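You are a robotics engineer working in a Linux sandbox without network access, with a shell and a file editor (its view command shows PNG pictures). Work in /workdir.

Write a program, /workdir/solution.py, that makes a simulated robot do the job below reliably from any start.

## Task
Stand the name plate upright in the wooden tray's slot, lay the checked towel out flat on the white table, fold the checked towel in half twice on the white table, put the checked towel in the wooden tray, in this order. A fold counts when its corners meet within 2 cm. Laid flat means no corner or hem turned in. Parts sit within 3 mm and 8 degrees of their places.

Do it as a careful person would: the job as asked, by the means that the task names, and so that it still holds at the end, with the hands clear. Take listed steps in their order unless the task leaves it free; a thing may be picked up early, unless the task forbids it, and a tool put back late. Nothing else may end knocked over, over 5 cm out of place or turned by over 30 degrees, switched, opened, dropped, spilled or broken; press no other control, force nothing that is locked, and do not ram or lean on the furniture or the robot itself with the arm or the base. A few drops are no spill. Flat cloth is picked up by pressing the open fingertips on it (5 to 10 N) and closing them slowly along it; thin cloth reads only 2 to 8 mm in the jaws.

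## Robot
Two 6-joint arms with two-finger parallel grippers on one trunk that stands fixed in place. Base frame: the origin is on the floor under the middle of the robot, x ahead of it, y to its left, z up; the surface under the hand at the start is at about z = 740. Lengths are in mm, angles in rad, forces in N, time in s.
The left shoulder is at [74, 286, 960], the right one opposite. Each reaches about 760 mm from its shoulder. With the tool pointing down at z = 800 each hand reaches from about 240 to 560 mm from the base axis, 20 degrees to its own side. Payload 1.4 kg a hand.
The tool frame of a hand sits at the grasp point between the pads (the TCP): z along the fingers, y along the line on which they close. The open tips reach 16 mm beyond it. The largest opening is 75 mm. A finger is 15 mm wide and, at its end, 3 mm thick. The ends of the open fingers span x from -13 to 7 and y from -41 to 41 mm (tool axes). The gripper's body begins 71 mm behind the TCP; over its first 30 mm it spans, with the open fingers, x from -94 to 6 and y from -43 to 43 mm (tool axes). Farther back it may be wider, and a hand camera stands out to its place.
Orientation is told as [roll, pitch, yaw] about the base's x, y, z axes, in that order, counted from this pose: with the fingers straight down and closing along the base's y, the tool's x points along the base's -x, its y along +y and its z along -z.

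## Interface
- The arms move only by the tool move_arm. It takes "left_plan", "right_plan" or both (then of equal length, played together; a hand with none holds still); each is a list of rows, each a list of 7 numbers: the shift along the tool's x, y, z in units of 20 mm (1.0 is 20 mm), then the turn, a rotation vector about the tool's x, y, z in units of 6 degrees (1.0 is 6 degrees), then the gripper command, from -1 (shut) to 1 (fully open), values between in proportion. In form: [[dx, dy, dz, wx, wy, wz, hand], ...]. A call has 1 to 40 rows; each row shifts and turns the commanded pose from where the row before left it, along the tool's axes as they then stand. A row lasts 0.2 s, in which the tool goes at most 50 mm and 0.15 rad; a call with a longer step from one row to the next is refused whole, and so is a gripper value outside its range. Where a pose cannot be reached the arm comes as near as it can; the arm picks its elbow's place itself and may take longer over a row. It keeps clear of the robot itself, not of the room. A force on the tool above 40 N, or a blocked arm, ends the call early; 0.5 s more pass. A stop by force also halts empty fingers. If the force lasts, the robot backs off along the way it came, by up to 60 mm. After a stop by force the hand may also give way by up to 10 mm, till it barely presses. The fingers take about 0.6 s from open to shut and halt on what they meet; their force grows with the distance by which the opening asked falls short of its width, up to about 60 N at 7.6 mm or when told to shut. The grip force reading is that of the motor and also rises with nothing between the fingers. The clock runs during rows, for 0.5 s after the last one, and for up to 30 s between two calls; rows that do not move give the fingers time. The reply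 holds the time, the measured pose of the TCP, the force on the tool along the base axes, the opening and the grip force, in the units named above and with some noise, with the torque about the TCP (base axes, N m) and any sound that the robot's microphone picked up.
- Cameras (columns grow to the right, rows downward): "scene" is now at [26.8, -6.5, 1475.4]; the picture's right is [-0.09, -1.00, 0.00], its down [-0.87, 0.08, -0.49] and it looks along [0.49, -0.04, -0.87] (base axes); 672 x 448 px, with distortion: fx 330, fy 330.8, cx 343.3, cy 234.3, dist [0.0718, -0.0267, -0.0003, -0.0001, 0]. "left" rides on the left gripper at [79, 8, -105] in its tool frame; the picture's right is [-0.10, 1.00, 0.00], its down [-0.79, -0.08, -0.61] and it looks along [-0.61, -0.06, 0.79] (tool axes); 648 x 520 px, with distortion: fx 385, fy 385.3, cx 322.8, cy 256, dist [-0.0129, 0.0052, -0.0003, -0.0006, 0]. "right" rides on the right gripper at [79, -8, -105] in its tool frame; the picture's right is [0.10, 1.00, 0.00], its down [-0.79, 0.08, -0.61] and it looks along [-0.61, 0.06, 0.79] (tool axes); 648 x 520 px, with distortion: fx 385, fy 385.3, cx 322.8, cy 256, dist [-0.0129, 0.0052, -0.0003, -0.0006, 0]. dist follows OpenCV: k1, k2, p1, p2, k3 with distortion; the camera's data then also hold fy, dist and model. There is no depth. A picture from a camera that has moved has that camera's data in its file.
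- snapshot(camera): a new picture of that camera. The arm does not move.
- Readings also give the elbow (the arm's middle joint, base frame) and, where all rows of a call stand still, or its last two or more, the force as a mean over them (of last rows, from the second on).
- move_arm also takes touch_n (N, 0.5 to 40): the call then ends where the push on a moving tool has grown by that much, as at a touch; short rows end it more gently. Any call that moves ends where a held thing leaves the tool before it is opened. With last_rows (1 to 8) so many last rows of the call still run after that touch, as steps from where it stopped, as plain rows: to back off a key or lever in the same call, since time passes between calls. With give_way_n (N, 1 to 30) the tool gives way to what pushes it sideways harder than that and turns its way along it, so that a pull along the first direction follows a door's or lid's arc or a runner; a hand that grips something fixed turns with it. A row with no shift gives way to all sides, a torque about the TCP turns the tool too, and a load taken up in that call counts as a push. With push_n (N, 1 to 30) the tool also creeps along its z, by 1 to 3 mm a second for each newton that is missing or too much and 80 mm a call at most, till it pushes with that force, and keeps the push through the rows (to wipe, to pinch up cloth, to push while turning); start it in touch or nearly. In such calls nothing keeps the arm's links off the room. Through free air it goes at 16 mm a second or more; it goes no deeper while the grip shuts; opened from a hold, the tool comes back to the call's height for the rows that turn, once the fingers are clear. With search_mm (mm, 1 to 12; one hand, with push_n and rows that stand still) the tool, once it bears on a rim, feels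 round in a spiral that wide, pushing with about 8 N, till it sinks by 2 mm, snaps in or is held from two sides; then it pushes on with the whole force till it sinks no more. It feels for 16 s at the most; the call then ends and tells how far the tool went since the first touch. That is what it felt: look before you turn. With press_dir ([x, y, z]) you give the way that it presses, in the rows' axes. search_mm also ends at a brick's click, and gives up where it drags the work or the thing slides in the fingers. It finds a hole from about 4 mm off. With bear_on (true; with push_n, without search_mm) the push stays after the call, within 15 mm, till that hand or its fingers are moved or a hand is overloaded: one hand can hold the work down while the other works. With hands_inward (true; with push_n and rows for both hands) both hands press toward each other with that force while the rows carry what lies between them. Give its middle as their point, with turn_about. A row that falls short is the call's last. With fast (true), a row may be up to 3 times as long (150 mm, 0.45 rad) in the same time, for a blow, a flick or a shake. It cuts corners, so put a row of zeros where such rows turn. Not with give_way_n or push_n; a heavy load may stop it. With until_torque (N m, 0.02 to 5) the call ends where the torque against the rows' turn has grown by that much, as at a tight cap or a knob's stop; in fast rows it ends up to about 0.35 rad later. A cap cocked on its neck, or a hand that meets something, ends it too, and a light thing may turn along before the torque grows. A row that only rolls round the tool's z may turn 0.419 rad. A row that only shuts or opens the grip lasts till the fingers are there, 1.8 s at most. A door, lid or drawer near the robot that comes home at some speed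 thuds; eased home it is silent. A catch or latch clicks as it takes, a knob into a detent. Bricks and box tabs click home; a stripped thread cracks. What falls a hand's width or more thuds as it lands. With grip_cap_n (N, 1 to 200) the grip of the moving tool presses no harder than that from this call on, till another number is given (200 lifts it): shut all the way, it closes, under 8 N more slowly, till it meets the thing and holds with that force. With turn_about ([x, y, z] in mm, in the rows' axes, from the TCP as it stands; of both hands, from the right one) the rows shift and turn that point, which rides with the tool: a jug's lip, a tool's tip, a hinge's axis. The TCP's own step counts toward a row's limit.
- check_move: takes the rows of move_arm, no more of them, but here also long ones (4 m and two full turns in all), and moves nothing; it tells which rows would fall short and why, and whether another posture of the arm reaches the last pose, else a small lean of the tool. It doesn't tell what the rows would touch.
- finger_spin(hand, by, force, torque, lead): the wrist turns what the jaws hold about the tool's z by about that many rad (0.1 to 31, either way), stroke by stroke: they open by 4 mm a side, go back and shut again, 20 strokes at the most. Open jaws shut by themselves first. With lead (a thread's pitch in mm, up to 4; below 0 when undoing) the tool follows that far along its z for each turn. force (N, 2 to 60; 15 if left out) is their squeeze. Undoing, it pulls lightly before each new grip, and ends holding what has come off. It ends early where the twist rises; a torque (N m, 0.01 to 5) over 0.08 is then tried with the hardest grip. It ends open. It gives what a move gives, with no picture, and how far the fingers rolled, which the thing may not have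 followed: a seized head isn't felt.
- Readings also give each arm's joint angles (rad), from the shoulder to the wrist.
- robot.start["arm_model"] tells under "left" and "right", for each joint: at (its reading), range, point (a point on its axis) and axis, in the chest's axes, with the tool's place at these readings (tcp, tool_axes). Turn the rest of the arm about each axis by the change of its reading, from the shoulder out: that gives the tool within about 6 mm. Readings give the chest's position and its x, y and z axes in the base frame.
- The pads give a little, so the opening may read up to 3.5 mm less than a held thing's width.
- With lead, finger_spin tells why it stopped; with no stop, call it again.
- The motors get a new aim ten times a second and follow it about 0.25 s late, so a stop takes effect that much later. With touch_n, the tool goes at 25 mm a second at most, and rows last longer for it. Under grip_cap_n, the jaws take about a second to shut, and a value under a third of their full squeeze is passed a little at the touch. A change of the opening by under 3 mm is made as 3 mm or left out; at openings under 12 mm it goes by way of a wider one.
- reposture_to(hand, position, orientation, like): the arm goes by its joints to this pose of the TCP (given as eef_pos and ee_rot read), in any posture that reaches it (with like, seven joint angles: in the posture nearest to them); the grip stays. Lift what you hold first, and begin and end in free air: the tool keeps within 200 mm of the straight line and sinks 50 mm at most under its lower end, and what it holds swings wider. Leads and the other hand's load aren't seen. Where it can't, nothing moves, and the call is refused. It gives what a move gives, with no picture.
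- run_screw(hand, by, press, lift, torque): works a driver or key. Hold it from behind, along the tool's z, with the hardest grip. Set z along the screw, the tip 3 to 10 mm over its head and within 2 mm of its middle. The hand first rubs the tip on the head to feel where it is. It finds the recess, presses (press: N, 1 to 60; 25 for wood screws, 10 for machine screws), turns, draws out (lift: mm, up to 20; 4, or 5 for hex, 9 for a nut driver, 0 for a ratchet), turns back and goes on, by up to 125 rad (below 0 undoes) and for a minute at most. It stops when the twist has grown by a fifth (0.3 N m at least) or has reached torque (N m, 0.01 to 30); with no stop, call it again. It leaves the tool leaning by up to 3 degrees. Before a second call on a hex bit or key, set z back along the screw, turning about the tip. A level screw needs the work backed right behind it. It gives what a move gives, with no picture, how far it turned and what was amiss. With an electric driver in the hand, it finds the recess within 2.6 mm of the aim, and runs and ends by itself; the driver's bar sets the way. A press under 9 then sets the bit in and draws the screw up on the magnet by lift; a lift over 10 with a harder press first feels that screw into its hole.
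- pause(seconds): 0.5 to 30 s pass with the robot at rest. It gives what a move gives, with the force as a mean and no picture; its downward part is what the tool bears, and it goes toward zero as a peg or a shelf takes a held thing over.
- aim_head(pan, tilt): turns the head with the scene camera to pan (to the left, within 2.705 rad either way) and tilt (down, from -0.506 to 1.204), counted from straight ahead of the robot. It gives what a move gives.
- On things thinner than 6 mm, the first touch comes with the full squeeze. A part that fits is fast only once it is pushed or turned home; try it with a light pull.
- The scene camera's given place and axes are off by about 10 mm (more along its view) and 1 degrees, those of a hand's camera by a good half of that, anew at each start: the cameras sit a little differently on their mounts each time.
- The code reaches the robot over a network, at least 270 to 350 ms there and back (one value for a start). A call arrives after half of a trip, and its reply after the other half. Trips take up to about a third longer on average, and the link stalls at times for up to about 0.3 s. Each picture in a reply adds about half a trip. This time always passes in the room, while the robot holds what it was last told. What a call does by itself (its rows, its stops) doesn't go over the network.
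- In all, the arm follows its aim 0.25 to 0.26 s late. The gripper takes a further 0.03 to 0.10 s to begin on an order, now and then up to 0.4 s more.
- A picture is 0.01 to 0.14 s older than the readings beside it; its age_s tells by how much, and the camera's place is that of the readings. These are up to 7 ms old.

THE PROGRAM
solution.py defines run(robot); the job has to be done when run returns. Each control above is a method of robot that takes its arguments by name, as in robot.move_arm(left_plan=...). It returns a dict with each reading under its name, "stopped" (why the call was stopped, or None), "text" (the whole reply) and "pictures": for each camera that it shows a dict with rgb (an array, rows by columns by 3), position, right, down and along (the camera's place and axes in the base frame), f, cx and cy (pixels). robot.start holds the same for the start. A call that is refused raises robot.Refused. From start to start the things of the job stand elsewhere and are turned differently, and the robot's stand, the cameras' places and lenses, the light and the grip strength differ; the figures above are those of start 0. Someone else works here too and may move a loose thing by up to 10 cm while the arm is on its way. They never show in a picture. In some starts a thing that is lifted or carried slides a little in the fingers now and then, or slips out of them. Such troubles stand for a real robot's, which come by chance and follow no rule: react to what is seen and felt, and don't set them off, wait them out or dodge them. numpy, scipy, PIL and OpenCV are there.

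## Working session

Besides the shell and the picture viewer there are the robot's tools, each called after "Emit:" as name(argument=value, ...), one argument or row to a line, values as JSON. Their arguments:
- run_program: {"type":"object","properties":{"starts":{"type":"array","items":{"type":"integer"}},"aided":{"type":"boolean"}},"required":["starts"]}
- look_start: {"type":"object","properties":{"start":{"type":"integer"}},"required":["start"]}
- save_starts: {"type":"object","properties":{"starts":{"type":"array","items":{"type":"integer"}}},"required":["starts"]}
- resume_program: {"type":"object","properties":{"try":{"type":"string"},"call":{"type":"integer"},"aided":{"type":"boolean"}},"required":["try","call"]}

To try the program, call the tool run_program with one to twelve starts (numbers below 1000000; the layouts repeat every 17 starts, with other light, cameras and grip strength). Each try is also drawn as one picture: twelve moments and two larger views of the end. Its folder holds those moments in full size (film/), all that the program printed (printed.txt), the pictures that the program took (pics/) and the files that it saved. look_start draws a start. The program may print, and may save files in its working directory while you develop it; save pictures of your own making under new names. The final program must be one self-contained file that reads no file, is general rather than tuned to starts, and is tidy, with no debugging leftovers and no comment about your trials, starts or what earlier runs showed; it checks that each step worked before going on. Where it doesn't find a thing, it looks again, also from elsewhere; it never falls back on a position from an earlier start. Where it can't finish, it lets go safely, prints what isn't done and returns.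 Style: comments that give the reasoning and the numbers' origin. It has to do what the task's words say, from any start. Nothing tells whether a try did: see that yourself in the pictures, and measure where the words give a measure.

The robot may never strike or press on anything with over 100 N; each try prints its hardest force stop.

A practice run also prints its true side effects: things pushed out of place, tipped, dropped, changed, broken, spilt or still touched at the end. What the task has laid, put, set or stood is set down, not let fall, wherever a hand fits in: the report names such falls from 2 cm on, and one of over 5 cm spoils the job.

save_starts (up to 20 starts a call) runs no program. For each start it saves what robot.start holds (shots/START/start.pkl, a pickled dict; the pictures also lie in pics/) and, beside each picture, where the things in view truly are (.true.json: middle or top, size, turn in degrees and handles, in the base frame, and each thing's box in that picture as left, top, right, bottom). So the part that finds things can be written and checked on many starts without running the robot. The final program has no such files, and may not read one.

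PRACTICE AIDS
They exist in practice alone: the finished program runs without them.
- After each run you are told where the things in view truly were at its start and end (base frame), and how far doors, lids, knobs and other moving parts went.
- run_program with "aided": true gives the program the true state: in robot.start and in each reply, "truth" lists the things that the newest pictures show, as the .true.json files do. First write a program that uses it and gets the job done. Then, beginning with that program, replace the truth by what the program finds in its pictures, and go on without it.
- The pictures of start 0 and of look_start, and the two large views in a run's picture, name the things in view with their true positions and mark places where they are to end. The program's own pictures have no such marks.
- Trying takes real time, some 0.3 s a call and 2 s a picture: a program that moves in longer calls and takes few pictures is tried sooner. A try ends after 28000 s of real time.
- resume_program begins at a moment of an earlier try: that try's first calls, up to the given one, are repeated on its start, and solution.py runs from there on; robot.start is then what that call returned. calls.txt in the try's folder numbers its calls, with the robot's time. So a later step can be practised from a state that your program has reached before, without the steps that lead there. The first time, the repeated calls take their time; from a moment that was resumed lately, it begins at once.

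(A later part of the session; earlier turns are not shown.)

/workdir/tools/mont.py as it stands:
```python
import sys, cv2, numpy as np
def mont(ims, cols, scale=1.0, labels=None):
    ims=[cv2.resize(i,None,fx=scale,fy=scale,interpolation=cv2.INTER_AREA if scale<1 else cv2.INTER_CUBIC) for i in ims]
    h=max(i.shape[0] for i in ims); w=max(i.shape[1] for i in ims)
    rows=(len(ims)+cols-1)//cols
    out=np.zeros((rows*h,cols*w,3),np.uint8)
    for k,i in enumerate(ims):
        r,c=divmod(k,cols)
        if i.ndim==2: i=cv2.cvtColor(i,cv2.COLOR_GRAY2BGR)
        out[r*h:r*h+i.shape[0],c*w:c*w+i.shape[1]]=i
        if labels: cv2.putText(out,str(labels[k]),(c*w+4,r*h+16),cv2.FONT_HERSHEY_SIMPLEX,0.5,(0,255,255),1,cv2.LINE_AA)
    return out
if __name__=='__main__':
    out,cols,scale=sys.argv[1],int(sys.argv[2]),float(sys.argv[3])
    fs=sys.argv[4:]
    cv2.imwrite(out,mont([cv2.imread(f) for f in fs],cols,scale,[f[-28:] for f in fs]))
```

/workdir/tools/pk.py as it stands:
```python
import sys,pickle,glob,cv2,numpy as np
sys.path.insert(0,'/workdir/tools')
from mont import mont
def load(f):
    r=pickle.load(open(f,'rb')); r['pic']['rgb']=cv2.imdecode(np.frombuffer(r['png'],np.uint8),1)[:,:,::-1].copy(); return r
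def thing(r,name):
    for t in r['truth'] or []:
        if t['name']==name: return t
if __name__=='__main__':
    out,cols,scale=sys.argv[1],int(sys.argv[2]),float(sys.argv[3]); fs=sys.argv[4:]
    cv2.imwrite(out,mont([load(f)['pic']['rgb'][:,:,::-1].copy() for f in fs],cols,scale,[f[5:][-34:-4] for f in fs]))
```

```bash
cd /workdir && cat src/d_towel.py src/k_cloth.py src/dev.py exp.py
```

```text
# ---------------------------------------------------------------- seeing the table and the towel

TABLE_SIZE = vec(590, 1070)       # as measured, like the towel's size
CHECK = 20.0                      # the towel is 22 by 16 checks
TOWEL = vec(440, 320)
CLOTH_Z = TABLE_Z + 1.5
RES = 2.0                         # mm a pixel in top views, about the scene camera's resolution


def level_grid(low, high):
    x, y = np.meshgrid(np.arange(low[0], high[0], RES), np.arange(low[1], high[1], RES), indexing="ij")
    return np.stack([x, y, np.full_like(x, CLOTH_Z)], -1)


def find_table(view, tray):
    """The table top's (low, high) corners. It stands square to the robot, so each edge is a line with a
    gradient nearly all along it. The stand hides the near edge, which follows from the depth."""
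    grid = level_grid((200, -1100), (1100, 1100))
    x, y = grid[:, 0, 0], grid[0, :, 1]
    red, yellow = view.hues(0.5)
    layers = [sample(image, view.project(grid)) for image in (np.log(view.rgb[..., 1] + np.float32(10)), 3 * red, 3 * yellow)]

    def edges(axis, part):
        slopes = [ndimage.gaussian_filter(layer, np.roll((2, 6), axis), order=np.roll((1, 0), axis)) for layer in layers]
        return np.percentile(np.linalg.norm(slopes, axis=0)[part], 20, axis=1 - axis)

    back = edges(0, np.s_[:, np.abs(y - tray[1] + np.sign(tray[1]) * 250) < 300]) * (np.abs(x - tray[0] - 300) < 180)
    far = x[np.argmax(back > 0.7 * back.max())]
    sides = edges(1, (x > far - 400) & (x < far - 15))
    pairs = sides * np.interp(y + TABLE_SIZE[1], y, ndimage.maximum_filter1d(sides, 21), right=0)
    right = y[np.argmax(pairs * (np.abs(y + TABLE_SIZE[1] / 2 - tray[1]) < TABLE_SIZE[1] / 2 - 70))]
    return vec(far - TABLE_SIZE[0], right), vec(far, right + TABLE_SIZE[1])


def ramp(x, blur):
    return np.clip(0.5 + x / blur, 0, 1)


def gingham(points, phase, size=(np.inf, np.inf), blur=7.0):
    """The ink at these points of the cloth, counted from a corner: two sets of stripes that add up to
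    0 (white), 1 (pink) or 2 (red). phase tells for each set whether the corner's stripe is red."""
    ink, within = 0.0, 1.0
    for axis in (0, 1):
        u = points[..., axis]
        inner = np.clip(u, CHECK / 2, size[axis] - CHECK / 2) + CHECK * phase[axis]
        ink = ink + ramp(CHECK / 2 - np.abs(inner % (2 * CHECK) - 1.5 * CHECK), blur)
        within = within * ramp(np.minimum(u, size[axis] - u), blur)
    return ink * within


PHASES = ((0, 0), (0, 1), (1, 0), (1, 1))


class Top:
    """The table from above, in units of the towel's red ink; the white checks look like the table."""

    def __init__(self, view, table, tray):
        self.low = table[0] - 30
        grid = level_grid(self.low, table[1] + 30)
        self.points, pixels = grid[..., :2], view.project(grid)
        behind = view.on_level(pixels, RIM_Z + 30)
        on_tray = [(np.abs(into(tray, p)) < TRAY_HALF + (25, 8)).all(-1) for p in (grid, behind)]
        self.seen = (view.inside(pixels, 2) & (sample(view.hidden().astype(np.float32), pixels) < 0.5) &
                     (sample(view.rgb[..., 0], pixels) > 28) & ~on_tray[0] & ~on_tray[1] &
                     ((self.points > table[0] - 5) & (self.points < table[1] + 5)).all(-1))
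        red = sample(view.hues(0.5)[0], pixels)
        # Against the table, log(R/G) measures 0.27 more on pink checks and 0.93 more on red ones.
        ink = np.interp(red - np.percentile(red[self.seen], 20), (0.03, 0.27, 0.5, 0.93), (0, 1, 1.5, 2))
        self.ink = (ink * self.seen).astype(np.float32)
        self.cloth = self.outline()

    def outline(self):
        """The patch that holds the most red checks, with the white ones filled in."""
        inked = cv2.morphologyEx((self.ink > 0.7).astype(np.uint8), cv2.MORPH_OPEN, np.ones((3, 3), np.uint8))
        closed = cv2.morphologyEx(inked, cv2.MORPH_CLOSE, cv2.getStructuringElement(cv2.MORPH_ELLIPSE, (21, 21)))
        labels, _ = ndimage.label(ndimage.binary_fill_holes(closed))
        reds = np.bincount(labels.ravel(), ((self.ink > 1.6) & (labels > 0)).ravel())
        return (labels == reds.argmax()) & (reds.max() > 100)

    def share(self):
        return self.cloth.sum() * RES ** 2 / TOWEL.prod()

    def at(self, points, image=None):
        image = self.ink if image is None else image.astype(np.float32)
        return sample(image, ((points - self.low) / RES)[..., ::-1])

    def inner(self, depth):
        """The points that lie at least that deep inside the outline."""
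        return self.points[cv2.distanceTransform(self.cloth.astype(np.uint8), cv2.DIST_L2, 5) * RES >= depth]

    def match(self, pattern, radius, angles, near, reach):
        """The rms miss and the frame (x, y, yaw) within reach of near in which a pattern fits best.
        pattern gives the ink and the weight for points in that frame, out to radius."""
        half, more = int(radius / RES), int(reach / RES)
        offsets = np.mgrid[-half:half + 1, -half:half + 1].transpose(1, 2, 0) * RES
        window = near + np.mgrid[-half - more:half + more + 1, -half - more:half + more + 1].transpose(1, 2, 0) * RES
        ink, seen = self.at(window), self.at(window, self.seen)
        best = np.inf, None
        for angle in angles:
            t, w = (np.float32(a) for a in pattern(into(vec(0, 0, angle), offsets)))
            sums = [cv2.matchTemplate(a * seen, b * w, cv2.TM_CCORR) for a, b in ((ink * ink, 1), (ink, t), (1, t * t), (1, 1))]
            # What can't be seen counts as a moderate miss.
            misses = (sums[0] - 2 * sums[1] + sums[2] + 0.1 * (w.sum() - sums[3])) / w.sum()
            i, j = np.unravel_index(misses.argmin(), misses.shape)
            best = min(best, (np.sqrt(max(misses[i, j], 0)), np.r_[window[i + half, j + half], angle]), key=lambda m: m[0])
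        return best

    def corner(self, near, yaw, reach=40, turn=25, phases=PHASES):
        """The best fit of a flat corner as (miss, frame, phase); the cloth lies in the frame's first quadrant."""
        def fit(phase):
            def pattern(points):
                return gingham(points, phase), (points.min(-1) > -22) & (np.linalg.norm(points, axis=-1) < 72)
            return self.match(pattern, 72, yaw + np.radians(np.arange(-turn, turn + 1, 3)), near, reach) + (phase,)
        return min(map(fit, phases), key=lambda m: m[0])

    def extreme(self, direction, depth=0.5):
        points = self.inner(depth)
        return points[np.argmax(points @ along(direction)[:2])]


# ---------------------------------------------------------------- handling cloth

PINCH_MM = 44.0          # narrower jaws raise too low a pleat to hold
PRESS = 16.0             # the soft arm turns this overtravel into the 5 to 10 N that a pinch needs
LOW_Z = TABLE_Z + 15     # fingertips at the end of a lay-down


class Lost(Exception):
    """The towel isn't in the hand, or not where it was seen: look again."""


class ClothHands:
    """Pinches, stretches and lays down. The towel is stiff and keeps its creases, so each hand turns with
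    the cloth it holds, and cloth is always laid down trailing: that draws it flat."""

    def __init__(self, station):
        self.station, self.body = station, station.body
        self.holds = {}          # hand: the direction toward the towel's middle, counted from the hand's yaw

    def look(self):
        station = self.station
        station.park([h for h in HANDS if h not in self.holds])
        view = self.body.look("scene")
        tray = tray_pose(view, station.tray) if self.holds else tray_pose(view)
        if tray is not None and norm((tray - station.tray) * (1, 1, 150)) > 8:
            station.tray = tray
        return Top(view, station.table, station.tray)

    def room(self):
        """The free part of the table: its near and far x, and the y of its middle as near to the
        robot's as the towel's diagonal allows."""
        (near, right), (far, left) = self.station.table
        rim = out_of(self.station.tray, TRAY_HALF * SQUARE)[:, 1]
        right, left = (right, rim.min()) if self.station.near == "left" else (rim.max(), left)
        spare = min(280, (left - right) / 2)
        return near, far, float(np.clip(0, right + spare, left - spare))

    def pinch_pose(self, hand, point, yaw, yaw_cost):
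        return self.body.arm[hand].reach(at_height(point, TABLE_Z), yaw, on_table=True, yaw_cost=yaw_cost)

    def hover(self, poses, height, grip):
        self.body.move({h: (p + height * UP, R) for h, (p, R) in poses.items()}, by_joints=True, grip=grip)

    def pinch(self, poses, inward):
        """Presses the open fingertips on the cloth and closes them along it. inward: for each hand the
        direction toward the towel's middle."""
        body = self.body
        for press in (PRESS, PRESS + 6):
            self.hover(poses, 50, opening(PINCH_MM))
            body.move({h: [(p + 12 * UP, R), (p - press * UP, R)] for h, (p, R) in poses.items()}, step=9, rest=1)
            if body.jaws(poses, -1.0, rows=5):
                body.jaws(poses, -1.0, rows=2)          # a pleat that gives way can end the call early
            body.move({h: (p + 20 * UP, R) for h, (p, R) in poses.items()}, step=14)
            for hand, (p, R) in poses.items():
                if body.width(hand) > 0.5:
                    self.holds[hand] = inward[hand] - heading(R[:, 1]) + np.pi / 2
            print("pinch", {h: (poses[h][0][:2].round(), round(np.degrees(heading(poses[h][1][:, 1])) - 90), body.width(h)) for h in poses})
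            poses = {h: pose for h, pose in poses.items() if h not in self.holds}
            if not poses:
                return
        raise Lost

    def pinch_roughly(self, hand, top, worth, toward):
        """Pinches where worth (a function of points) is highest, some way inside the outline: the
        corner itself then gets no crease. The jaws close toward the given point, if the arm can."""
        arm = self.body.arm[hand]
        for depth in (34, 26, 18, 10):
            points = top.inner(depth)
            if len(points) and worth(points).max() > worth(top.inner(1)).max() - 70:
                break
        if not len(points):
            raise Lost
        points = points[(np.linalg.norm(points - arm.base[:2], axis=1) < 600) & (points[:, 0] > 250)]
        for point in points[np.argsort(-worth(points))][:400:20]:
            inward, azimuth = heading(toward - point), heading(point - arm.base[:2])
            pose = self.pinch_pose(hand, point, azimuth + wrap(inward + np.pi / 2 - azimuth, np.pi), 0.5)
            if pose is not None:
                self.hover({hand: pose}, 110, opening(PINCH_MM))
                self.pinch({hand: pose}, {hand: inward})
                return point
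        raise Trouble("the towel is out of reach")

    def carry(self, ways, inward, step=30, leans=None):
        """Takes the fingertips along these ways, each hand turned so that its cloth points inward."""
        goals = {}
        for hand, way in ways.items():
            goals[hand] = [self.body.arm[hand].hold(tip, inward[hand] - self.holds[hand], lean)
                           for tip, lean in zip(way, leans or [0] * len(way))]
            if any(pose is None for pose in goals[hand]):
                print("no hold", hand, way)
                raise Lost
        stopped = self.body.move(goals, step=step, by_joints=True)
        if stopped: print("STOP", stopped)
        if any(self.body.width(hand) < 0.3 for hand in ways):
            raise Lost

    @staticmethod
    def pair(middle, span):
        return {hand: middle + vec(0, SIDE[hand] * span / 2, 0) for hand in HANDS}

    def stretch(self, middle, span, most, inward):
        """Moves the hands apart till the cloth between them holds them back, and returns that span."""
        body = self.body
        while True:
            self.carry({h: [tip] for h, tip in self.pair(middle, span).items()}, inward)
            lag = sum(SIDE[h] * (body.aim(h)[0] - body.pose(h)[0])[1] for h in HANDS)
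            print("  span %.0f lag %.1f" % (span, lag), end="")
            if lag > 12 or span >= most:
                print()
                return span - max(lag - 6, 0)
            span = min(span + 22, most)

    @staticmethod
    def glide(start, end, hang):
        """The way of a lay-down for cloth that hangs that far. It sinks at 45 degrees and then levels
        out, so that the hand outruns the cloth that it pays out."""
        shares = np.linspace(0, 1, 8)
        return [np.r_[start + s * (end - start), LOW_Z + hang * (1 - s) ** 1.4] for s in shares]

    def lay(self, start, end, y, span, hang, inward):
        """Both hands lay the cloth down from x = start to x = end."""
        ways = {h: self.glide(vec(start, tip[1]), vec(end, tip[1]), hang) for h, tip in self.pair(vec(0, y, 0), span).items()}
        self.carry({h: way[:1] for h, way in ways.items()}, inward, step=25)
        self.carry({h: way[1:] for h, way in ways.items()}, inward, step=25)

    def release(self, hands, iron=False):
        """To iron, the fingertips open while they press on the table: that spreads the pleat again."""
        body, hands = self.body, list(hands)
        if iron:
            body.move({h: (at_height(body.aim(h)[0], TABLE_Z + TIP - 8), body.aim(h)[1]) for h in hands}, step=8)
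        body.jaws(hands, opening(50 if iron else 36), rows=4, rest=1)
        body.move({h: self.body.arm[h].hold(body.tip(h) + 70 * UP, heading(body.aim(h)[1][:, 1]) - np.pi / 2) or body.aim(h)
                   for h in hands}, step=15, by_joints=True)
        for hand in hands:
            self.holds.pop(hand, None)

    def put_down(self):
        """Lowers whatever the hands still hold to the table and lets go."""
        body = self.body
        self.holds = {h: angle for h, angle in self.holds.items() if body.width(h) > 0.3}
        near, _, y = self.room()
        if self.holds:
            tips = self.pair(vec(max(near + 150, 400), y, LOW_Z + 25), 240)
            body.move({h: body.arm[h].hold(tips[h], 0.0) for h in self.holds}, step=25, by_joints=True)
            self.release(self.holds)


# ---------------------------------------------------------------- step 2: laying the towel flat

def both(angle):
    """A direction for the left hand and its mirror image for the right one."""
    return {hand: SIDE[hand] * np.radians(angle) for hand in HANDS}


class Flattening(ClothHands):
    def trail(self, hand):
        """Lets the towel hang from one hand and lays it down toward that hand's side: its end is then
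        a corner. The other hand pinches that end. Returns the distance between the two."""
        near, _, y = self.room()
        x, side, inward = max(near + 130, 400), SIDE[hand], both(-90)
        way = self.glide(vec(x, y - side * 250), vec(x, y + side * 270), 490)
        here = self.body.tip(hand)
        self.carry({hand: [at_height(here, 900), vec(x + 20, y + side * 60, 1270), way[0] + 15 * UP]}, inward)
        self.carry({hand: way[1:]}, inward)
        here = self.body.tip(hand)[:2]
        point = self.pinch_roughly(OTHER[hand], self.look(), lambda points: np.linalg.norm(points - here, axis=1), here)
        return norm(point - here)

    def open_up(self, top):
        """From a heap to a roughly spread towel."""
        near, far, y = self.room()
        middle = top.inner(1).mean(0)
        hand = "left" if middle[1] > 0 else "right"
        self.pinch_roughly(hand, top, lambda points: np.linalg.norm(points - middle, axis=1), middle)
        for _ in range(3):
            span = self.trail(hand)
            span = self.stretch(vec(430, y, 1030), span - 15, 520, both(-90))
            if span > 395:          # more than a hem would give: this is the diagonal
                break
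            self.lay(440, 420, y, span, 100, both(-90))
            self.release([hand])
            hand = OTHER[hand]
        # Laid down folded along its diagonal, the towel shows its other two corners as peaks.
        self.lay(min(far - 80, 650), max(near + 30, 290), y, span, 265, both(-90))
        self.release([OTHER[hand]])
        here, peak = self.body.tip(hand)[:2], along(-SIDE[hand] * np.radians(20))[:2]
        top = self.look()
        point = self.pinch_roughly(OTHER[hand], top, lambda points: points @ peak, vec(here[0], y - SIDE[hand] * 50))
        self.lay_away(norm(point - here))

    def lay_away(self, span):
        near, far, y = self.room()
        span = self.stretch(vec(420, y, 1040), span - 15, 430, both(-126))
        self.lay(max(near + 10, 270), min(far - 70, 680), y, span, 300, both(-126))
        self.release(HANDS)

    def near_corners(self, top):
        return {hand: top.corner(top.extreme(SIDE[hand] * np.radians(135)), -np.pi / 2 * (hand == "left")) for hand in HANDS}

    def lay_toward(self, corners):
        near, far, y = self.room()
        poses, inward = {}, {}
        for hand, (miss, frame, phase) in corners.items():
            inset = (14, 32) if hand == "left" else (32, 14)
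            yaw = frame[2] if hand == "left" else frame[2] + np.pi / 2
            poses[hand] = self.pinch_pose(hand, out_of(frame, inset), yaw, 3)
            inward[hand] = frame[2] + np.pi / 4
        if any(pose is None for pose in poses.values()):
            raise Lost
        self.hover(poses, 25, 1.0)
        for hand, (miss, frame, phase) in corners.items():
            top = Top(self.body.look(hand), self.station.table, self.station.tray)
            again, seen, _ = top.corner(frame[:2], frame[2], 18, 6, [phase])
            print("corner", hand, phase, "%.2f %.2f" % (miss, again), frame[:2], seen[:2] - frame[:2], np.degrees([frame[2], seen[2]]))
            poses[hand] = poses[hand][0] + np.r_[seen[:2] - frame[:2], 0], poses[hand][1]
        self.pinch(poses, inward)
        span = norm(poses["left"][0] - poses["right"][0])
        span = self.stretch(vec(480, y, 1060), span - 10, 425, both(-45))
        self.lay(min(far - 60, 700), max(near + 50, 290), y, span, 290, both(-45))
        self.release(HANDS, iron=True)


# ---- development aids
import time as _time, pickle as _pickle
np.set_printoptions(precision=1, suppress=True, linewidth=220)
rad = np.radians


class Spy:
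    def __init__(self, robot, verbose=True):
        self._r = robot; self.start = robot.start; self.Refused = robot.Refused; self.n = 0; self.truth = robot.start.get('truth'); self.v = verbose
        self.log = []
        self.last = robot.start

    def __getattr__(self, name):
        f = getattr(self._r, name)
        def call(**k):
            t0 = _time.time()
            r = f(**k); self.n += 1
            if r.get('truth'): self.truth = r['truth']
            if 'left_eef_pos' in r: self.last = r
            if name == 'snapshot':
                rec = dict(pic=r['pictures'][k['camera']], truth=r.get('truth'), cam=k['camera'], state={a: b for a, b in self.last.items() if a not in ('pictures', 'text', 'truth', 'arm_model')})
                rec['pic'] = dict(rec['pic']); rec['png'] = cv2.imencode('.png', rec['pic'].pop('rgb')[:, :, ::-1])[1].tobytes()
                _pickle.dump(rec, open('s%03d_%s.pkl' % (self.n, k['camera']), 'wb'))
                if self.v: print('#%d snap %s' % (self.n, k['camera']))
            elif name == 'move_arm' and self.v:
                s = ''
                for h in HANDS:
                    if h + '_plan' in k:
                        s += ' %s n%d p%s r%s F%s w%.1f g%.0f' % (h[0], len(k[h + '_plan']), np.array(r[h + '_eef_pos']), np.degrees(r[h + '_ee_rot']), np.array(r[h + '_wrist_force']), r[h + '_grip_width'], r[h + '_grip_force'])
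                extra = [l for l in r['text'].split('\n') if not l.startswith(('stopped', 'time', 'left_', 'right_', 'left joints', 'right joints', 'chest', 'head'))]
                print('#%d t%.1f%s %s %s real %.1f' % (self.n, r['time'], s, (r['stopped'] or '')[:90], extra or '', _time.time() - t0))
            return r
        return call

    def thing(self, name):
        for t in self.truth or []:
            if t['name'] == name: return t


ARM_MODEL = {'left': {'at': [0.77405, 0.30491, 0.0, 1.56032, 1.27357, 1.57446, 0.77004], 'range': [[-2.58309, 3.01942], [-1.53589, 2.05949], [0.0, 0.0], [0.03491, 3.05433], [-1.53589, 1.53589], [0.03491, 3.10669], [-2.05949, 2.05949]], 'point': [[60.0, 300.0, -40.9], [74.3, 286.0, 0.0], [74.3, 286.0, 0.0], [131.0, 230.6, 251.8], [311.1, 54.5, 238.1], [339.5, 26.8, 164.2], [311.4, 54.4, 128.8]], 'axis': [[0.0, 0.0, -1.0], [0.6991, 0.715, 0.0], [0.0, 0.0, 0.0], [0.6991, 0.715, 0.0], [0.6991, 0.715, 0.0], [0.715, -0.6991, 0.0028], [-0.0046, -0.0007, 1.0]], 'slides': [False, False, False, False, False, False, False], 'tcp': [268.0, 54.7, -2.4], 'tool_axes': [[-1.0, 0.004, -0.0046], [0.004, 1.0, 0.0007], [0.0046, 0.0007, -1.0]]}, 'right': {'at': [0.46565, 0.14364, 0.0, 1.60727, 1.38876, 1.56661, 0.46408], 'range': [[-2.58309, 3.01942], [-1.53589, 2.05949], [0.0, 0.0], [0.03491, 3.05433], [-1.53589, 1.53589], [0.03491, 3.10669], [-2.05949, 2.05949]], 'point': [[60.0, -300.0, -40.9], [77.9, -291.0, 0.0], [77.9, -291.0, 0.0], [111.6, -274.0, 261.3], [336.6, -161.0, 276.4], [372.0, -143.2, 202.5], [336.7, -160.8, 167.1]], 'axis': [[0.0, 0.0, 1.0], [-0.4491, 0.8935, 0.0], [0.0, 0.0, 0.0], [-0.4491, 0.8935, 0.0], [-0.4491, 0.8935, 0.0], [-0.8935, -0.4491, -0.0021], [0.0, 0.0046, -1.0]], 'slides': [False, False, False, False, False, False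, False], 'tcp': [292.7, -160.2, 36.1], 'tool_axes': [[-1.0, -0.0016, 0.0], [-0.0016, 1.0, 0.0046], [0.0, 0.0046, -1.0]]}}

def run(robot):
    r=Spy(robot,False); s=Station(r); s.survey()
    _pickle.dump((s.tray,s.body.mount,{h:s.body.arm[h].error for h in HANDS},s.table),open('cal.pkl','wb'))
    f=Flattening(s)
    def st():
        top=f.look(); t=r.thing('checked towel'); print('#%d'%r.n,'share %.2f'%top.share(),t['lies_open'],[round(c[2]) for c in t['own_corners']]); return top
    try:
        f.open_up(st()); top=st(); f.lay_toward(f.near_corners(top)); st()
    except Lost:
        import traceback; print(traceback.format_exc()[-400:]); f.put_down(); st()
```

```bash
cd /workdir && cat src/j_job.py && cat src/b_tray.py | head -80 && cat tools/seq.py tools/off.py
```

```text
# ---------------------------------------------------------------- the robot at the table

HEAD_TILT = 1.05           # with the head straight, the scene camera then sees the whole table


class Station:
    """The robot with calibrated cameras, and where the tray stands."""

    def __init__(self, robot):
        self.robot, self.body = robot, Body(robot)
        self.tray = self.table = self.near = None

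    def park(self, hands=HANDS):
        """Beside the table's near corners the arms hide nothing from the scene camera."""
        goals = {h: (vec(250, SIDE[h] * 520, 980), tool_down(SIDE[h] * np.pi / 4)) for h in hands}
        goals = {h: goal for h, goal in goals.items() if norm(self.body.aim(h)[0] - goal[0]) > 15}
        if goals:
            self.body.move(goals, step=45, by_joints=True)

    def hand_view(self, hand, tip, yaw, lean=0.0):
        pose = self.body.arm[hand].reach(tip, np.radians(yaw), np.radians(lean))
        if pose is None:
            return None
        self.body.move({hand: pose}, step=45, by_joints=True, grip=1.0)
        return self.body.look(hand)

    def head_view(self, pan=0.0):
        self.robot.aim_head(pan=float(pan), tilt=HEAD_TILT)
        return self.body.look("scene")

    def find_tray(self):
        """With the head straight first, then turned to either side."""
        for pan in (0.0, -0.6, 0.6, -0.3):
            view = self.head_view(pan)
            tray = tray_pose(view)
            if tray is not None:
                return tray, view
        raise Trouble("the wooden tray is not to be seen")

    def survey(self):
        """Shows the tray to all three cameras and calibrates them on it. Turning the head brings the
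        tray to the part of the scene picture where the towel will be."""
        self.park()
        for _ in range(3):
            tray, first = self.find_tray()
            x, y, side = tray[0], tray[1], np.sign(tray[1])
            self.near = "left" if side > 0 else "right"
            far = OTHER[self.near]
            views = [first] + [self.head_view(heading(tray) + side * turn) for turn in (-0.1, 0.45)]
            self.robot.aim_head(pan=0.0, tilt=HEAD_TILT)
            bare = {far: self.hand_view(far, vec(x - 110, y - side * 340, 880), 0)}     # table only behind the tips
            views += [self.hand_view(far, vec(min(x - 130, 370), side * min(abs(y) - 170, 130), 1020), side * 50, 10),
                      self.hand_view(far, vec(min(x - 20, 450), side * min(abs(y) - 220, 130), 980), side * 90, 15)]
            self.park([far])
            bare[self.near] = self.hand_view(self.near, vec(x - 110, y - side * 300, 880), -side * 10)
            views += [self.hand_view(self.near, vec(x - 80, y - side * 50, 930), side * 90),
                      self.hand_view(self.near, vec(x - 130, y, 840), 0, -15),
                      self.hand_view(self.near, vec(x - 130, y, 950), 0)]
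            self.park([self.near])
            if norm((self.find_tray()[0] - tray) * (1, 1, 150)) > 5:
                continue                                    # it was moved meanwhile
            self.tray, agreeing = calibrate(self.body, [v for v in views if v is not None], bare, tray)
            if len(agreeing) >= 6 and len(set(agreeing)) == 3:
                self.table = find_table(self.body.correct(first), self.tray)
                return
        raise Trouble("the cameras do not agree on the tray")

    def clear(self, hand, poses, grip):
        """Whether the arm passes these poses without meeting a limit or the robot's stand."""
        if min(self.body.arm[hand].margin(*pose) for pose in poses) < 0.1:
            return False
        rows, (p0, R0) = [], self.body.told[hand]
        for p, R in (self.body.arm[hand].read(*pose) for pose in poses):
            rows.append([float(v) for v in np.r_[R0.T @ (p - p0) / ROW_MM, rotvec(R0.T @ R) / ROW_RAD, grip]])
            p0, R0 = p, R
        return "fall short" not in self.robot.check_move(**{hand + "_plan": rows})["text"]


# ---------------------------------------------------------------- step 1: the name plate

SURE = 0.55                # the lettering scores 0.7 to 0.9, other things under 0.4
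PAD = vec(-3, 0, 8)        # the middle of the pads' last 16 mm, tool axes
PLATE_GRIP = vec(0, 0, 16)     # 12 mm under the top edge: the fingertips stay above the slot's box
SPARE = vec(3, 0, 0)           # room for the last corrections


class PlateWork:
    """The plate is held by its two narrow edges: so the hand gets to it even under the stand's
    overhang, and its camera sees the plate's foot and the slot together."""

    def __init__(self, station):
        self.station, self.body, self.hand = station, station.body, station.near

    def run(self):
        plate = None
        for _ in range(5):
            held, plate = self.pick_up(plate or self.search()), None
            if held is None:
                continue
            if abs(held[1][0, 2]) > np.sin(np.radians(19)):
                plate = self.stand_down(held)       # the camera sees it edge-on: take it anew in the open
            elif self.insert(held):
                return
        raise Trouble("the name plate does not stand in its slot")

    def search(self):
        """Looks along the strip before the tray, then along the rest of the table."""
        x, y, side = self.station.tray[0], self.station.tray[1], SIDE[self.hand]
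        for back, aside in ((110, 110), (110, 20), (110, -70), (150, 60), (150, -30), (60, 200), (150, 200),
                            (110, -160), (0, 110), (0, 200), (110, 300), (0, 300), (110, 400), (0, 400)):
            view = self.station.hand_view(self.hand, vec(max(x - back, 270), y - side * aside, 865), side * 90)
            score, plate = (0, None) if view is None else Lettering(view).find()
            if score > SURE:
                facing_ahead = self.body.arm[self.hand].reach(self.body.tip(self.hand) + 10 * UP, 0.0, -0.2)
                self.body.move({self.hand: facing_ahead}, by_joints=True)
                return plate
        raise Trouble("the name plate is not to be seen")

    def pose_at(self, plate, lean, away, up):
        """The grasp pose with that lean (degrees), shifted away from the robot and up; None if the
        arm can't get there."""
        yaw = wrap(heading(plate[1][:, 1]) - self.station.tray[2], np.pi) + self.station.tray[2]
        R = tool_down(yaw, np.radians(lean))
        p = plate[0] + plate[1] @ PLATE_GRIP - R @ PAD + vec(away, 0, up)
        way = [p + vec(50, 0, 30), p - 30 * R[:, 2] - SPARE, p - SPARE]
        return (p, R) if self.station.clear(self.hand, [(point, R) for point in way], 1.0) else None

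    def look_closely(self, plate):
        """From the robot's side or, where the stand is in the way, from behind."""
        for option in ((-15, 10, 37), (-39, 64, 30), (0, 0, 38)):
            pose = self.pose_at(plate, *option)
            if pose is not None:
                way = [(pose[0] + (40, 0, 20), pose[1])] if norm(self.body.aim(self.hand)[0] - pose[0]) > 70 else []
                self.body.move({self.hand: way + [pose]}, step=30, by_joints=True, rest=1)
                score, seen = Lettering(self.body.look(self.hand)).find()
                print("hover %.2f" % score, seen and seen[0] - plate[0])
                if score > SURE:
                    return seen
        return None

    def shift(self, by, **options):
        p, R = self.body.aim(self.hand)
        self.body.move({self.hand: (p + by, R)}, **options)

    def pick_up(self, plate):
        """Returns the plate's pose in tool axes, or None if it isn't in the hand."""
        body, hand = self.body, self.hand
        for _ in range(3):                          # till two looks agree: the plate may be moved meanwhile
            before, plate = plate, self.look_closely(plate)
            if plate is None:
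                self.shift(vec(40, 0, 25))
                return None
            if norm(plate[0] - before[0]) < 10:
                break
        # Leaning the hand away from the robot, and taking the plate lower, keeps it clear of the stand.
        options = (-15, 0, 0), (-15, 4, 0), (-33, 0, -8), (-39, 4, -16), (-5, 0, 0), (10, 0, 0)
        poses = (self.pose_at(plate, *option) for option in options)
        p, R = next((pose for pose in poses if pose is not None), (None, None))
        if p is None:
            raise Trouble("the name plate is out of reach")
        body.approach(hand, (p, R), -R[:, 2], (36, 27, 0))
        body.jaws([hand], opening(2 * PLATE_HALF[0] - 10), rows=8)
        body.jaws([hand], -1.0, rows=1, rest=1)
        p, R = body.pose(hand)
        held = R.T @ (plate[0] - p) * (1, 0, 1), R.T @ plate[1]
        if not self.holding():
            body.jaws([hand], 1.0)
        self.shift(-42 * R[:, 2], step=12)
        if not self.holding():
            self.shift(vec(40, 0, 20))
            return None
        return held

    def holding(self):
        return abs(self.body.width(self.hand) - 2 * PLATE_HALF[0] + 1.5) < 4

    def carry_pose(self, held, foot, yaw):
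        """The hand's pose that holds the plate upright across yaw, with its foot's middle at foot."""
        across = heading((self.body.pose(self.hand)[1] @ held[1])[:, 1])
        R = rot(UP * (across + wrap(yaw - across, np.pi) - np.pi / 2)) @ held[1].T
        return foot + PLATE_HALF[2] * UP - R @ held[0], R

    def let_go(self):
        """Stops pressing, opens, and draws the fingers out along their length."""
        (p, R), (aim, _) = self.body.pose(self.hand), self.body.aim(self.hand)
        self.shift((p - aim) * (1, 1, 0.7))
        self.body.jaws([self.hand], 1.0)
        self.shift(-45 * R[:, 2], step=15)

    def stand_down(self, held):
        """Stands the plate on the table in front of the slot and returns its pose."""
        tray = self.station.tray
        foot = np.r_[out_of(tray, (BOX_X - 38, 0)), TABLE_Z]
        goal = self.carry_pose(held, foot, tray[2])
        self.body.move({self.hand: (goal[0] + 38 * UP, goal[1])}, step=15)
        self.body.approach(self.hand, goal, UP, (12, 6, -7))
        self.let_go()
        return standing_plate(*foot[:2], tray[2] - np.pi / 2)

    def sight(self, held):
        """Holds the plate just behind the slot, where one picture shows both: the camera's errors then
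        cancel. Returns the plate's pose in the hand and the slot's, or None for the slot."""
        body, hand, tray = self.body, self.hand, self.station.tray
        mouth = np.r_[out_of(tray, (BOX_X, 0)), BOX_Z]
        for behind in (36, 44):
            body.move({hand: self.carry_pose(held, mouth + behind * along(tray[2]) + 14 * UP, tray[2])}, step=20, rest=1)
            view = body.look(hand)
            p, R = view.tool
            plate, slot = find_held_plate(view, (p + R @ held[0], R @ held[1])), find_slot(view, tray)
            print("slot", slot and (slot[0] - mouth, np.degrees(slot[1] - tray[2]).round(1)), "plate", plate and (R.T @ (plate[0] - p) - held[0], np.degrees(rotvec(held[1].T @ R.T @ plate[1]))))
            if plate is not None:
                held = R.T @ (plate[0] - p), R.T @ plate[1]
                if slot is not None:
                    break
        return held, slot

    def enter(self, held, slot):
        """Lowers the plate into the slot; True if it is in. From 9 mm on it can't topple any more,
        and pulling it out askew could lift the light tray."""
        body, hand = self.body, self.hand
        goal = self.carry_pose(held, *slot)
        body.move({hand: (goal[0] + 17 * UP, goal[1])}, step=12)
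        body.approach(hand, goal, UP, (12, 8, 4))
        print("off", body.pose(hand)[0] - goal[0])

        def depth():
            return goal[0][2] - body.pose(hand)[0][2]

        # The soft arm turns 8 mm of overtravel into about 4 N: light enough to slide the foot about on the rim.
        self.shift(-12 * UP, step=3, rest=1)
        p, R = body.aim(hand)
        print("depth %.1f" % depth())
        for aside in (0, 3.5, -3.5):
            if depth() < 4:
                sweep = [(p + rot(UP * slot[1]) @ vec(ahead, aside, 0), R) for ahead in (-5, 5, 0)]
                body.move({hand: sweep}, step=1.2, rest=1)
                print("sweep %.1f" % depth())
        if depth() >= 4:
            self.shift(-(SLOT_DEPTH - 2) * UP, step=4, rest=1)
        print("in %.1f" % depth())
        return depth() > 9

    def insert(self, held):
        body, hand = self.body, self.hand
        for _ in range(5):
            held, slot = self.sight(held)
            if not self.holding():
                return False
            if slot is None:                          # the tray has been moved
                self.shift(80 * UP)
                self.station.park([hand])
                self.station.tray = self.station.find_tray()[0]
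                body.move({hand: self.carry_pose(held, at_height(self.station.tray, 880) - (110, 0, 0),
                                                 self.station.tray[2])}, by_joints=True)
            elif self.enter(held, slot):
                self.let_go()
                return self.seated(slot)
            else:
                body.move({hand: self.carry_pose(held, slot[0] + 16 * UP, slot[1])}, step=8)
        raise Trouble("the name plate does not go into the slot")

    def seated(self, slot):
        """The lettering must show where it is when the plate stands on the slot's floor."""
        def pose_of(x, y, yaw):
            return vec(x, y, slot[0][2] - SLOT_DEPTH + PLATE_HALF[2]), rot(UP * yaw)

        lettering = Lettering(self.body.look(self.hand))
        score, plate = lettering.refine(pose_of, np.r_[slot[0][:2], slot[1] - np.pi / 2])
        print("seated %.2f" % score, plate[0] - slot[0])
        return score > SURE and norm((plate[0] - slot[0])[:2]) < 6


# ---------------------------------------------------------------- the tray, and calibration on it

# Tray frame: origin in the middle of its floor, the slot's box on the -x wall. Sizes as measured.
TRAY_HALF, RIM_Z = vec(145, 112.5), 770.0
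BOX_X, BOX_HALF, BOX_Z = -153.5, vec(8.8, 33), 770.5
SLOT_HALF, SLOT_DEPTH = vec(4.75, 28.75), 24.5
SQUARE = np.array([(1, 1), (1, -1), (-1, -1), (-1, 1)])
CAMERA_SPREAD = vec(6, 6, 8, 0.011, 0.011, 0.011)     # a hand camera's stated error: mm, rad
APEX = vec(6, 1.2, TIP)      # the fingertip's corner that the hand camera sees; y counts from the pad


def into(frame, points):
    """Table points in a frame (x, y, yaw)."""
    return (np.asarray(points)[..., :2] - frame[:2]) @ rot(UP * frame[2])[:2, :2]


def out_of(frame, points):
    return np.asarray(points, float) @ rot(UP * frame[2])[:2, :2].T + frame[:2]


def tray_miss(view, rays, tray):
    """By how many pixels these rays (camera axes) pass outside the tray: two boxes with rounded edges."""
    d = rays @ view.R.T
    fall = np.maximum(-d[:, 2], 0.05)
    run = d[:, :2] @ rot(UP * tray[2])[:2, :2]
    misses = []
    for centre, half, top, corner, bevel, foot in ((0, TRAY_HALF, RIM_Z, 8.5, 3.5, 2.0),
                                                   (BOX_X, BOX_HALF, BOX_Z, 2.5, 1.0, 0.0)):
        depth = (view.p[2] - np.linspace(TABLE_Z + bevel, top - bevel, 6)[:, None]) / fall
        points = into(tray, view.p + depth[..., None] * d) - vec(centre, 0)
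        beyond = np.abs(points) - half + corner
        out = np.maximum(beyond, 0)
        length = np.linalg.norm(out, axis=-1)
        level = length + np.minimum(beyond.max(-1), 0) - corner + bevel + np.linspace(foot, 0, 6)[:, None]
        slant = (np.sign(points) * out * run).sum(-1) / np.maximum(length, 1e-6)
        misses.append(((level * fall / np.hypot(fall, slant) - bevel) / depth).min(0))
    return np.minimum(*misses) * view.K[0, 0]


def wood_outline(view, near=None):
    """Pixels on the tray's outline, or None. Its wood is about 0.45 yellower than the table."""
    red, yellow = view.hues()
    blue = view.rgb[..., 2]
    pale = np.median(yellow[blue >= np.percentile(blue, 85)])
    labels, _ = ndimage.label(ndimage.binary_opening((yellow > pale + 0.3) & (red < 1.0), iterations=2))
    expected = np.zeros(red.shape, np.uint8)
    if near is not None:
        rim = np.c_[out_of(near, TRAY_HALF * SQUARE), [RIM_Z] * 4]
        cv2.fillConvexPoly(expected, view.project(rim).clip(-5000, 5000).astype(np.int32), 1)
        expected = cv2.dilate(expected, np.ones((41, 41), np.uint8))
    best, most = None, 0.0
    for k in np.flatnonzero(np.bincount(labels.ravel())[1:] > 1500) + 1:
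        rows, columns = np.nonzero(labels == k)
        if near is None:        # a patch of the tray's size, within reach
            points = view.on_level(np.c_[columns, rows][::7], RIM_Z)[:, :2]
            centre = np.median(points, 0)
            fits = 250 < centre[0] < 800 and np.percentile(np.linalg.norm(points - centre, axis=1), 90) < norm(TRAY_HALF) + 20
        else:
            fits = expected[rows, columns].mean() > 0.5
        if fits and len(rows) > most:
            best, most = labels == k, len(rows)
    if best is None:
        return None
    grown = ndimage.binary_dilation(best, iterations=6)
    around = ndimage.binary_dilation(grown, iterations=6) & ~grown
    level = 0.5 * (np.median(yellow[best]) + np.median(yellow[around & (blue >= np.median(blue[around]))]))
    grown = ndimage.binary_dilation(ndimage.binary_closing(best, iterations=8), iterations=14)
    wood = ndimage.binary_opening(grown & (yellow > level))
    contours = cv2.findContours(wood.astype(np.uint8), cv2.RETR_EXTERNAL, cv2.CHAIN_APPROX_NONE)[0]
    pixels = max(contours, key=len)[:, 0]
    pixels = pixels[~view.hidden()[pixels[:, 1], pixels[:, 0]]]
    pixels = pixels[view.inside(pixels, 4)].astype(float)
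    return pixels[::max(len(pixels) // 150, 1)] if len(pixels) > 60 else None


def apexes(view, width):
    p, R = view.tool
    return np.array([p + R @ vec(APEX[0], side * (width / 2 + APEX[1]), APEX[2]) for side in (-1, 1)])
"""seq.py out run res starts... : the scene pictures of the cloth stage from above"""
import sys; sys.path.insert(0,'/workdir/tools')
from off import *
out,run,res=sys.argv[1],sys.argv[2],float(sys.argv[3])
starts=[int(a) for a in sys.argv[4:]] or sorted(int(d.split('start')[1]) for d in glob.glob(f'runs/{run}_start*'))
import os; first=int(os.environ.get('FIRST',5)); last=int(os.environ.get('LAST',99))
rows=[]
for i in starts:
    b,vs,t=tried(run,i); sc=[(k,v) for k,v in vs.items() if v.camera=='scene'][first:last]; row=[]
    for k,v in sc:
        c=vec(max(t[0]-10,450),max(t[1]+400,0),741.5); im=plane(v,c,vec(0,-1,0),vec(-1,0,0),330,260,res)
        tw=thing(v.rec,'checked towel')
        for q in (tw['own_corners'] if tw else []):
            q=v.on_level(v.project(np.array(q)),741.5)-c
            cv2.circle(im,(int((330-q[1])/res),int((260-q[0])/res)),2,(255,0,0),-1)
        cv2.putText(im,'%d #%d %s'%(i,k,tw and tw['lies_open']),(3,13),0,0.45,(0,255,255),1,cv2.LINE_AA); row.append(im)
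    rows.append(row)
n=max(len(r) for r in rows); z=next(r for r in rows if r)[0]*0; cols=int(os.environ.get('COLS',n))
cv2.imwrite(out,mont([im for r in rows for im in r+[z]*((n-len(r)) if cols==n else 0)],cols))
"""offline helpers: the program's namespace and a Body without a robot"""
import sys,glob,pickle,types; sys.path.insert(0,'/workdir/tools')
from pk import load,thing
from mont import mont
src=''.join(open(f).read() for f in sorted(glob.glob('/workdir/src/[a-z]_*.py')))
exec(compile(src,'sol','exec'),globals())
np.set_printoptions(precision=1,suppress=True,linewidth=220)
def body(i=0):
    return Body(types.SimpleNamespace(start=pickle.load(open(f'/workdir/shots/{i%17}/start.pkl','rb'))))
def views(b,pat):
    rs=[load(f) for f in sorted(glob.glob(pat))]
    vs=[b.correct(View(r['pic'],r['cam'])) for r in rs]
    for v,r in zip(vs,rs):
        v.rec=r
        if v.camera in HANDS: v.opening=r['state'].get(v.camera+'_grip_width',75)
    return vs
def dots(v,uv,col=(0,255,0),im=None,r=1):
    im=v.rgb[:,:,::-1].copy() if im is None else im
    for p in np.reshape(uv,(-1,2)): cv2.circle(im,(int(p[0]*8),int(p[1]*8)),r*8,col,-1,cv2.LINE_AA,3)
    return im
def calibrated(i,run='024'):
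    cal=pickle.load(open('/workdir/tmp/cal.pkl','rb')); b=body(i); t,b.mount,e=cal[i]
    for h in HANDS: b.arm[h].error=e[h]
    vs=views(b,f'/workdir/runs/{run}_start{i}/s*.pkl')
    for h in HANDS: b.fingers[h]=find_fingers([v for v in vs[:9] if v.camera==h])[1]
    return b,[b.correct(v) for v in vs],t
def plane(v,o,a,c,ha,hc,res):
    A,C=np.meshgrid(np.arange(-ha,ha+1e-6,res),np.arange(-hc,hc+1e-6,res))
    uv=v.project(o+A[...,None]*a+C[...,None]*c).astype(np.float32)
    return cv2.remap(v.rgb[:,:,::-1].copy(),uv[...,0],uv[...,1],cv2.INTER_CUBIC)
def tried(run,i):
    b=body(i); d=f'/workdir/runs/{run}_start{i}'; t,b.mount,e=pickle.load(open(d+'/cal.pkl','rb'))[:3]
    for h in HANDS: b.arm[h].error=e[h]
    vs=views(b,d+'/s*.pkl')
    return b,dict(zip([int(f.split('/s')[-1][:3]) for f in sorted(glob.glob(d+'/s*.pkl'))],vs)),t
```

```bash
cd /workdir && ls runs/033_start0 runs/033_start0/film && cat runs/033_start0/printed.txt && python tools/seq.py tmp/a.png 033 2.2
```

```text
runs/033_start0:
cal.pkl
calls.txt
film
film.png
pics
printed.txt
s003_scene.pkl
s005_scene.pkl
s007_scene.pkl
s010_left.pkl
s012_left.pkl
s014_left.pkl
s017_right.pkl
s019_right.pkl
s021_right.pkl
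s023_right.pkl
s026_scene.pkl
s027_scene.pkl
s035_scene.pkl
s051_scene.pkl
solution.py

runs/033_start0/film:
00_0s.png
01_8s.png
02_17s.png
03_35s.png
04_45s.png
05_57s.png
06_71s.png
07_79s.png
08_92s.png
09_115s.png
10_130s.png
11_131s.png
#27 share 0.27 0.3 [741, 770, 741, 741]
pinch {'left': (array([384., 206.]), -74, 3.0)}
pinch {'right': (array([464.,  25.]), 15, 3.0)}
  span 235 lag 1.9  span 257 lag 6.7  span 279 lag 19.4
Traceback (most recent call last):
  File "solution.py", line 1339, in run
    f.open_up(st()); top=st(); f.lay_toward(f.near_corners(top)); st()
    ~~~~~~~~~^^^^^^
  File "solution.py", line 1244, in open_up
    span = self.trail(hand)
  File "solution.py", line 1234, in trail
    point = self.pinch_roughly(OTHER[hand], self.look(), lambda points: np.linalg.norm(points - here, axis=1), here)
  File "solution.py", line 1149, in pinch_roughly
    raise Trouble("the towel is out of reach")
<run_path>.Trouble: the towel is out of reach
```

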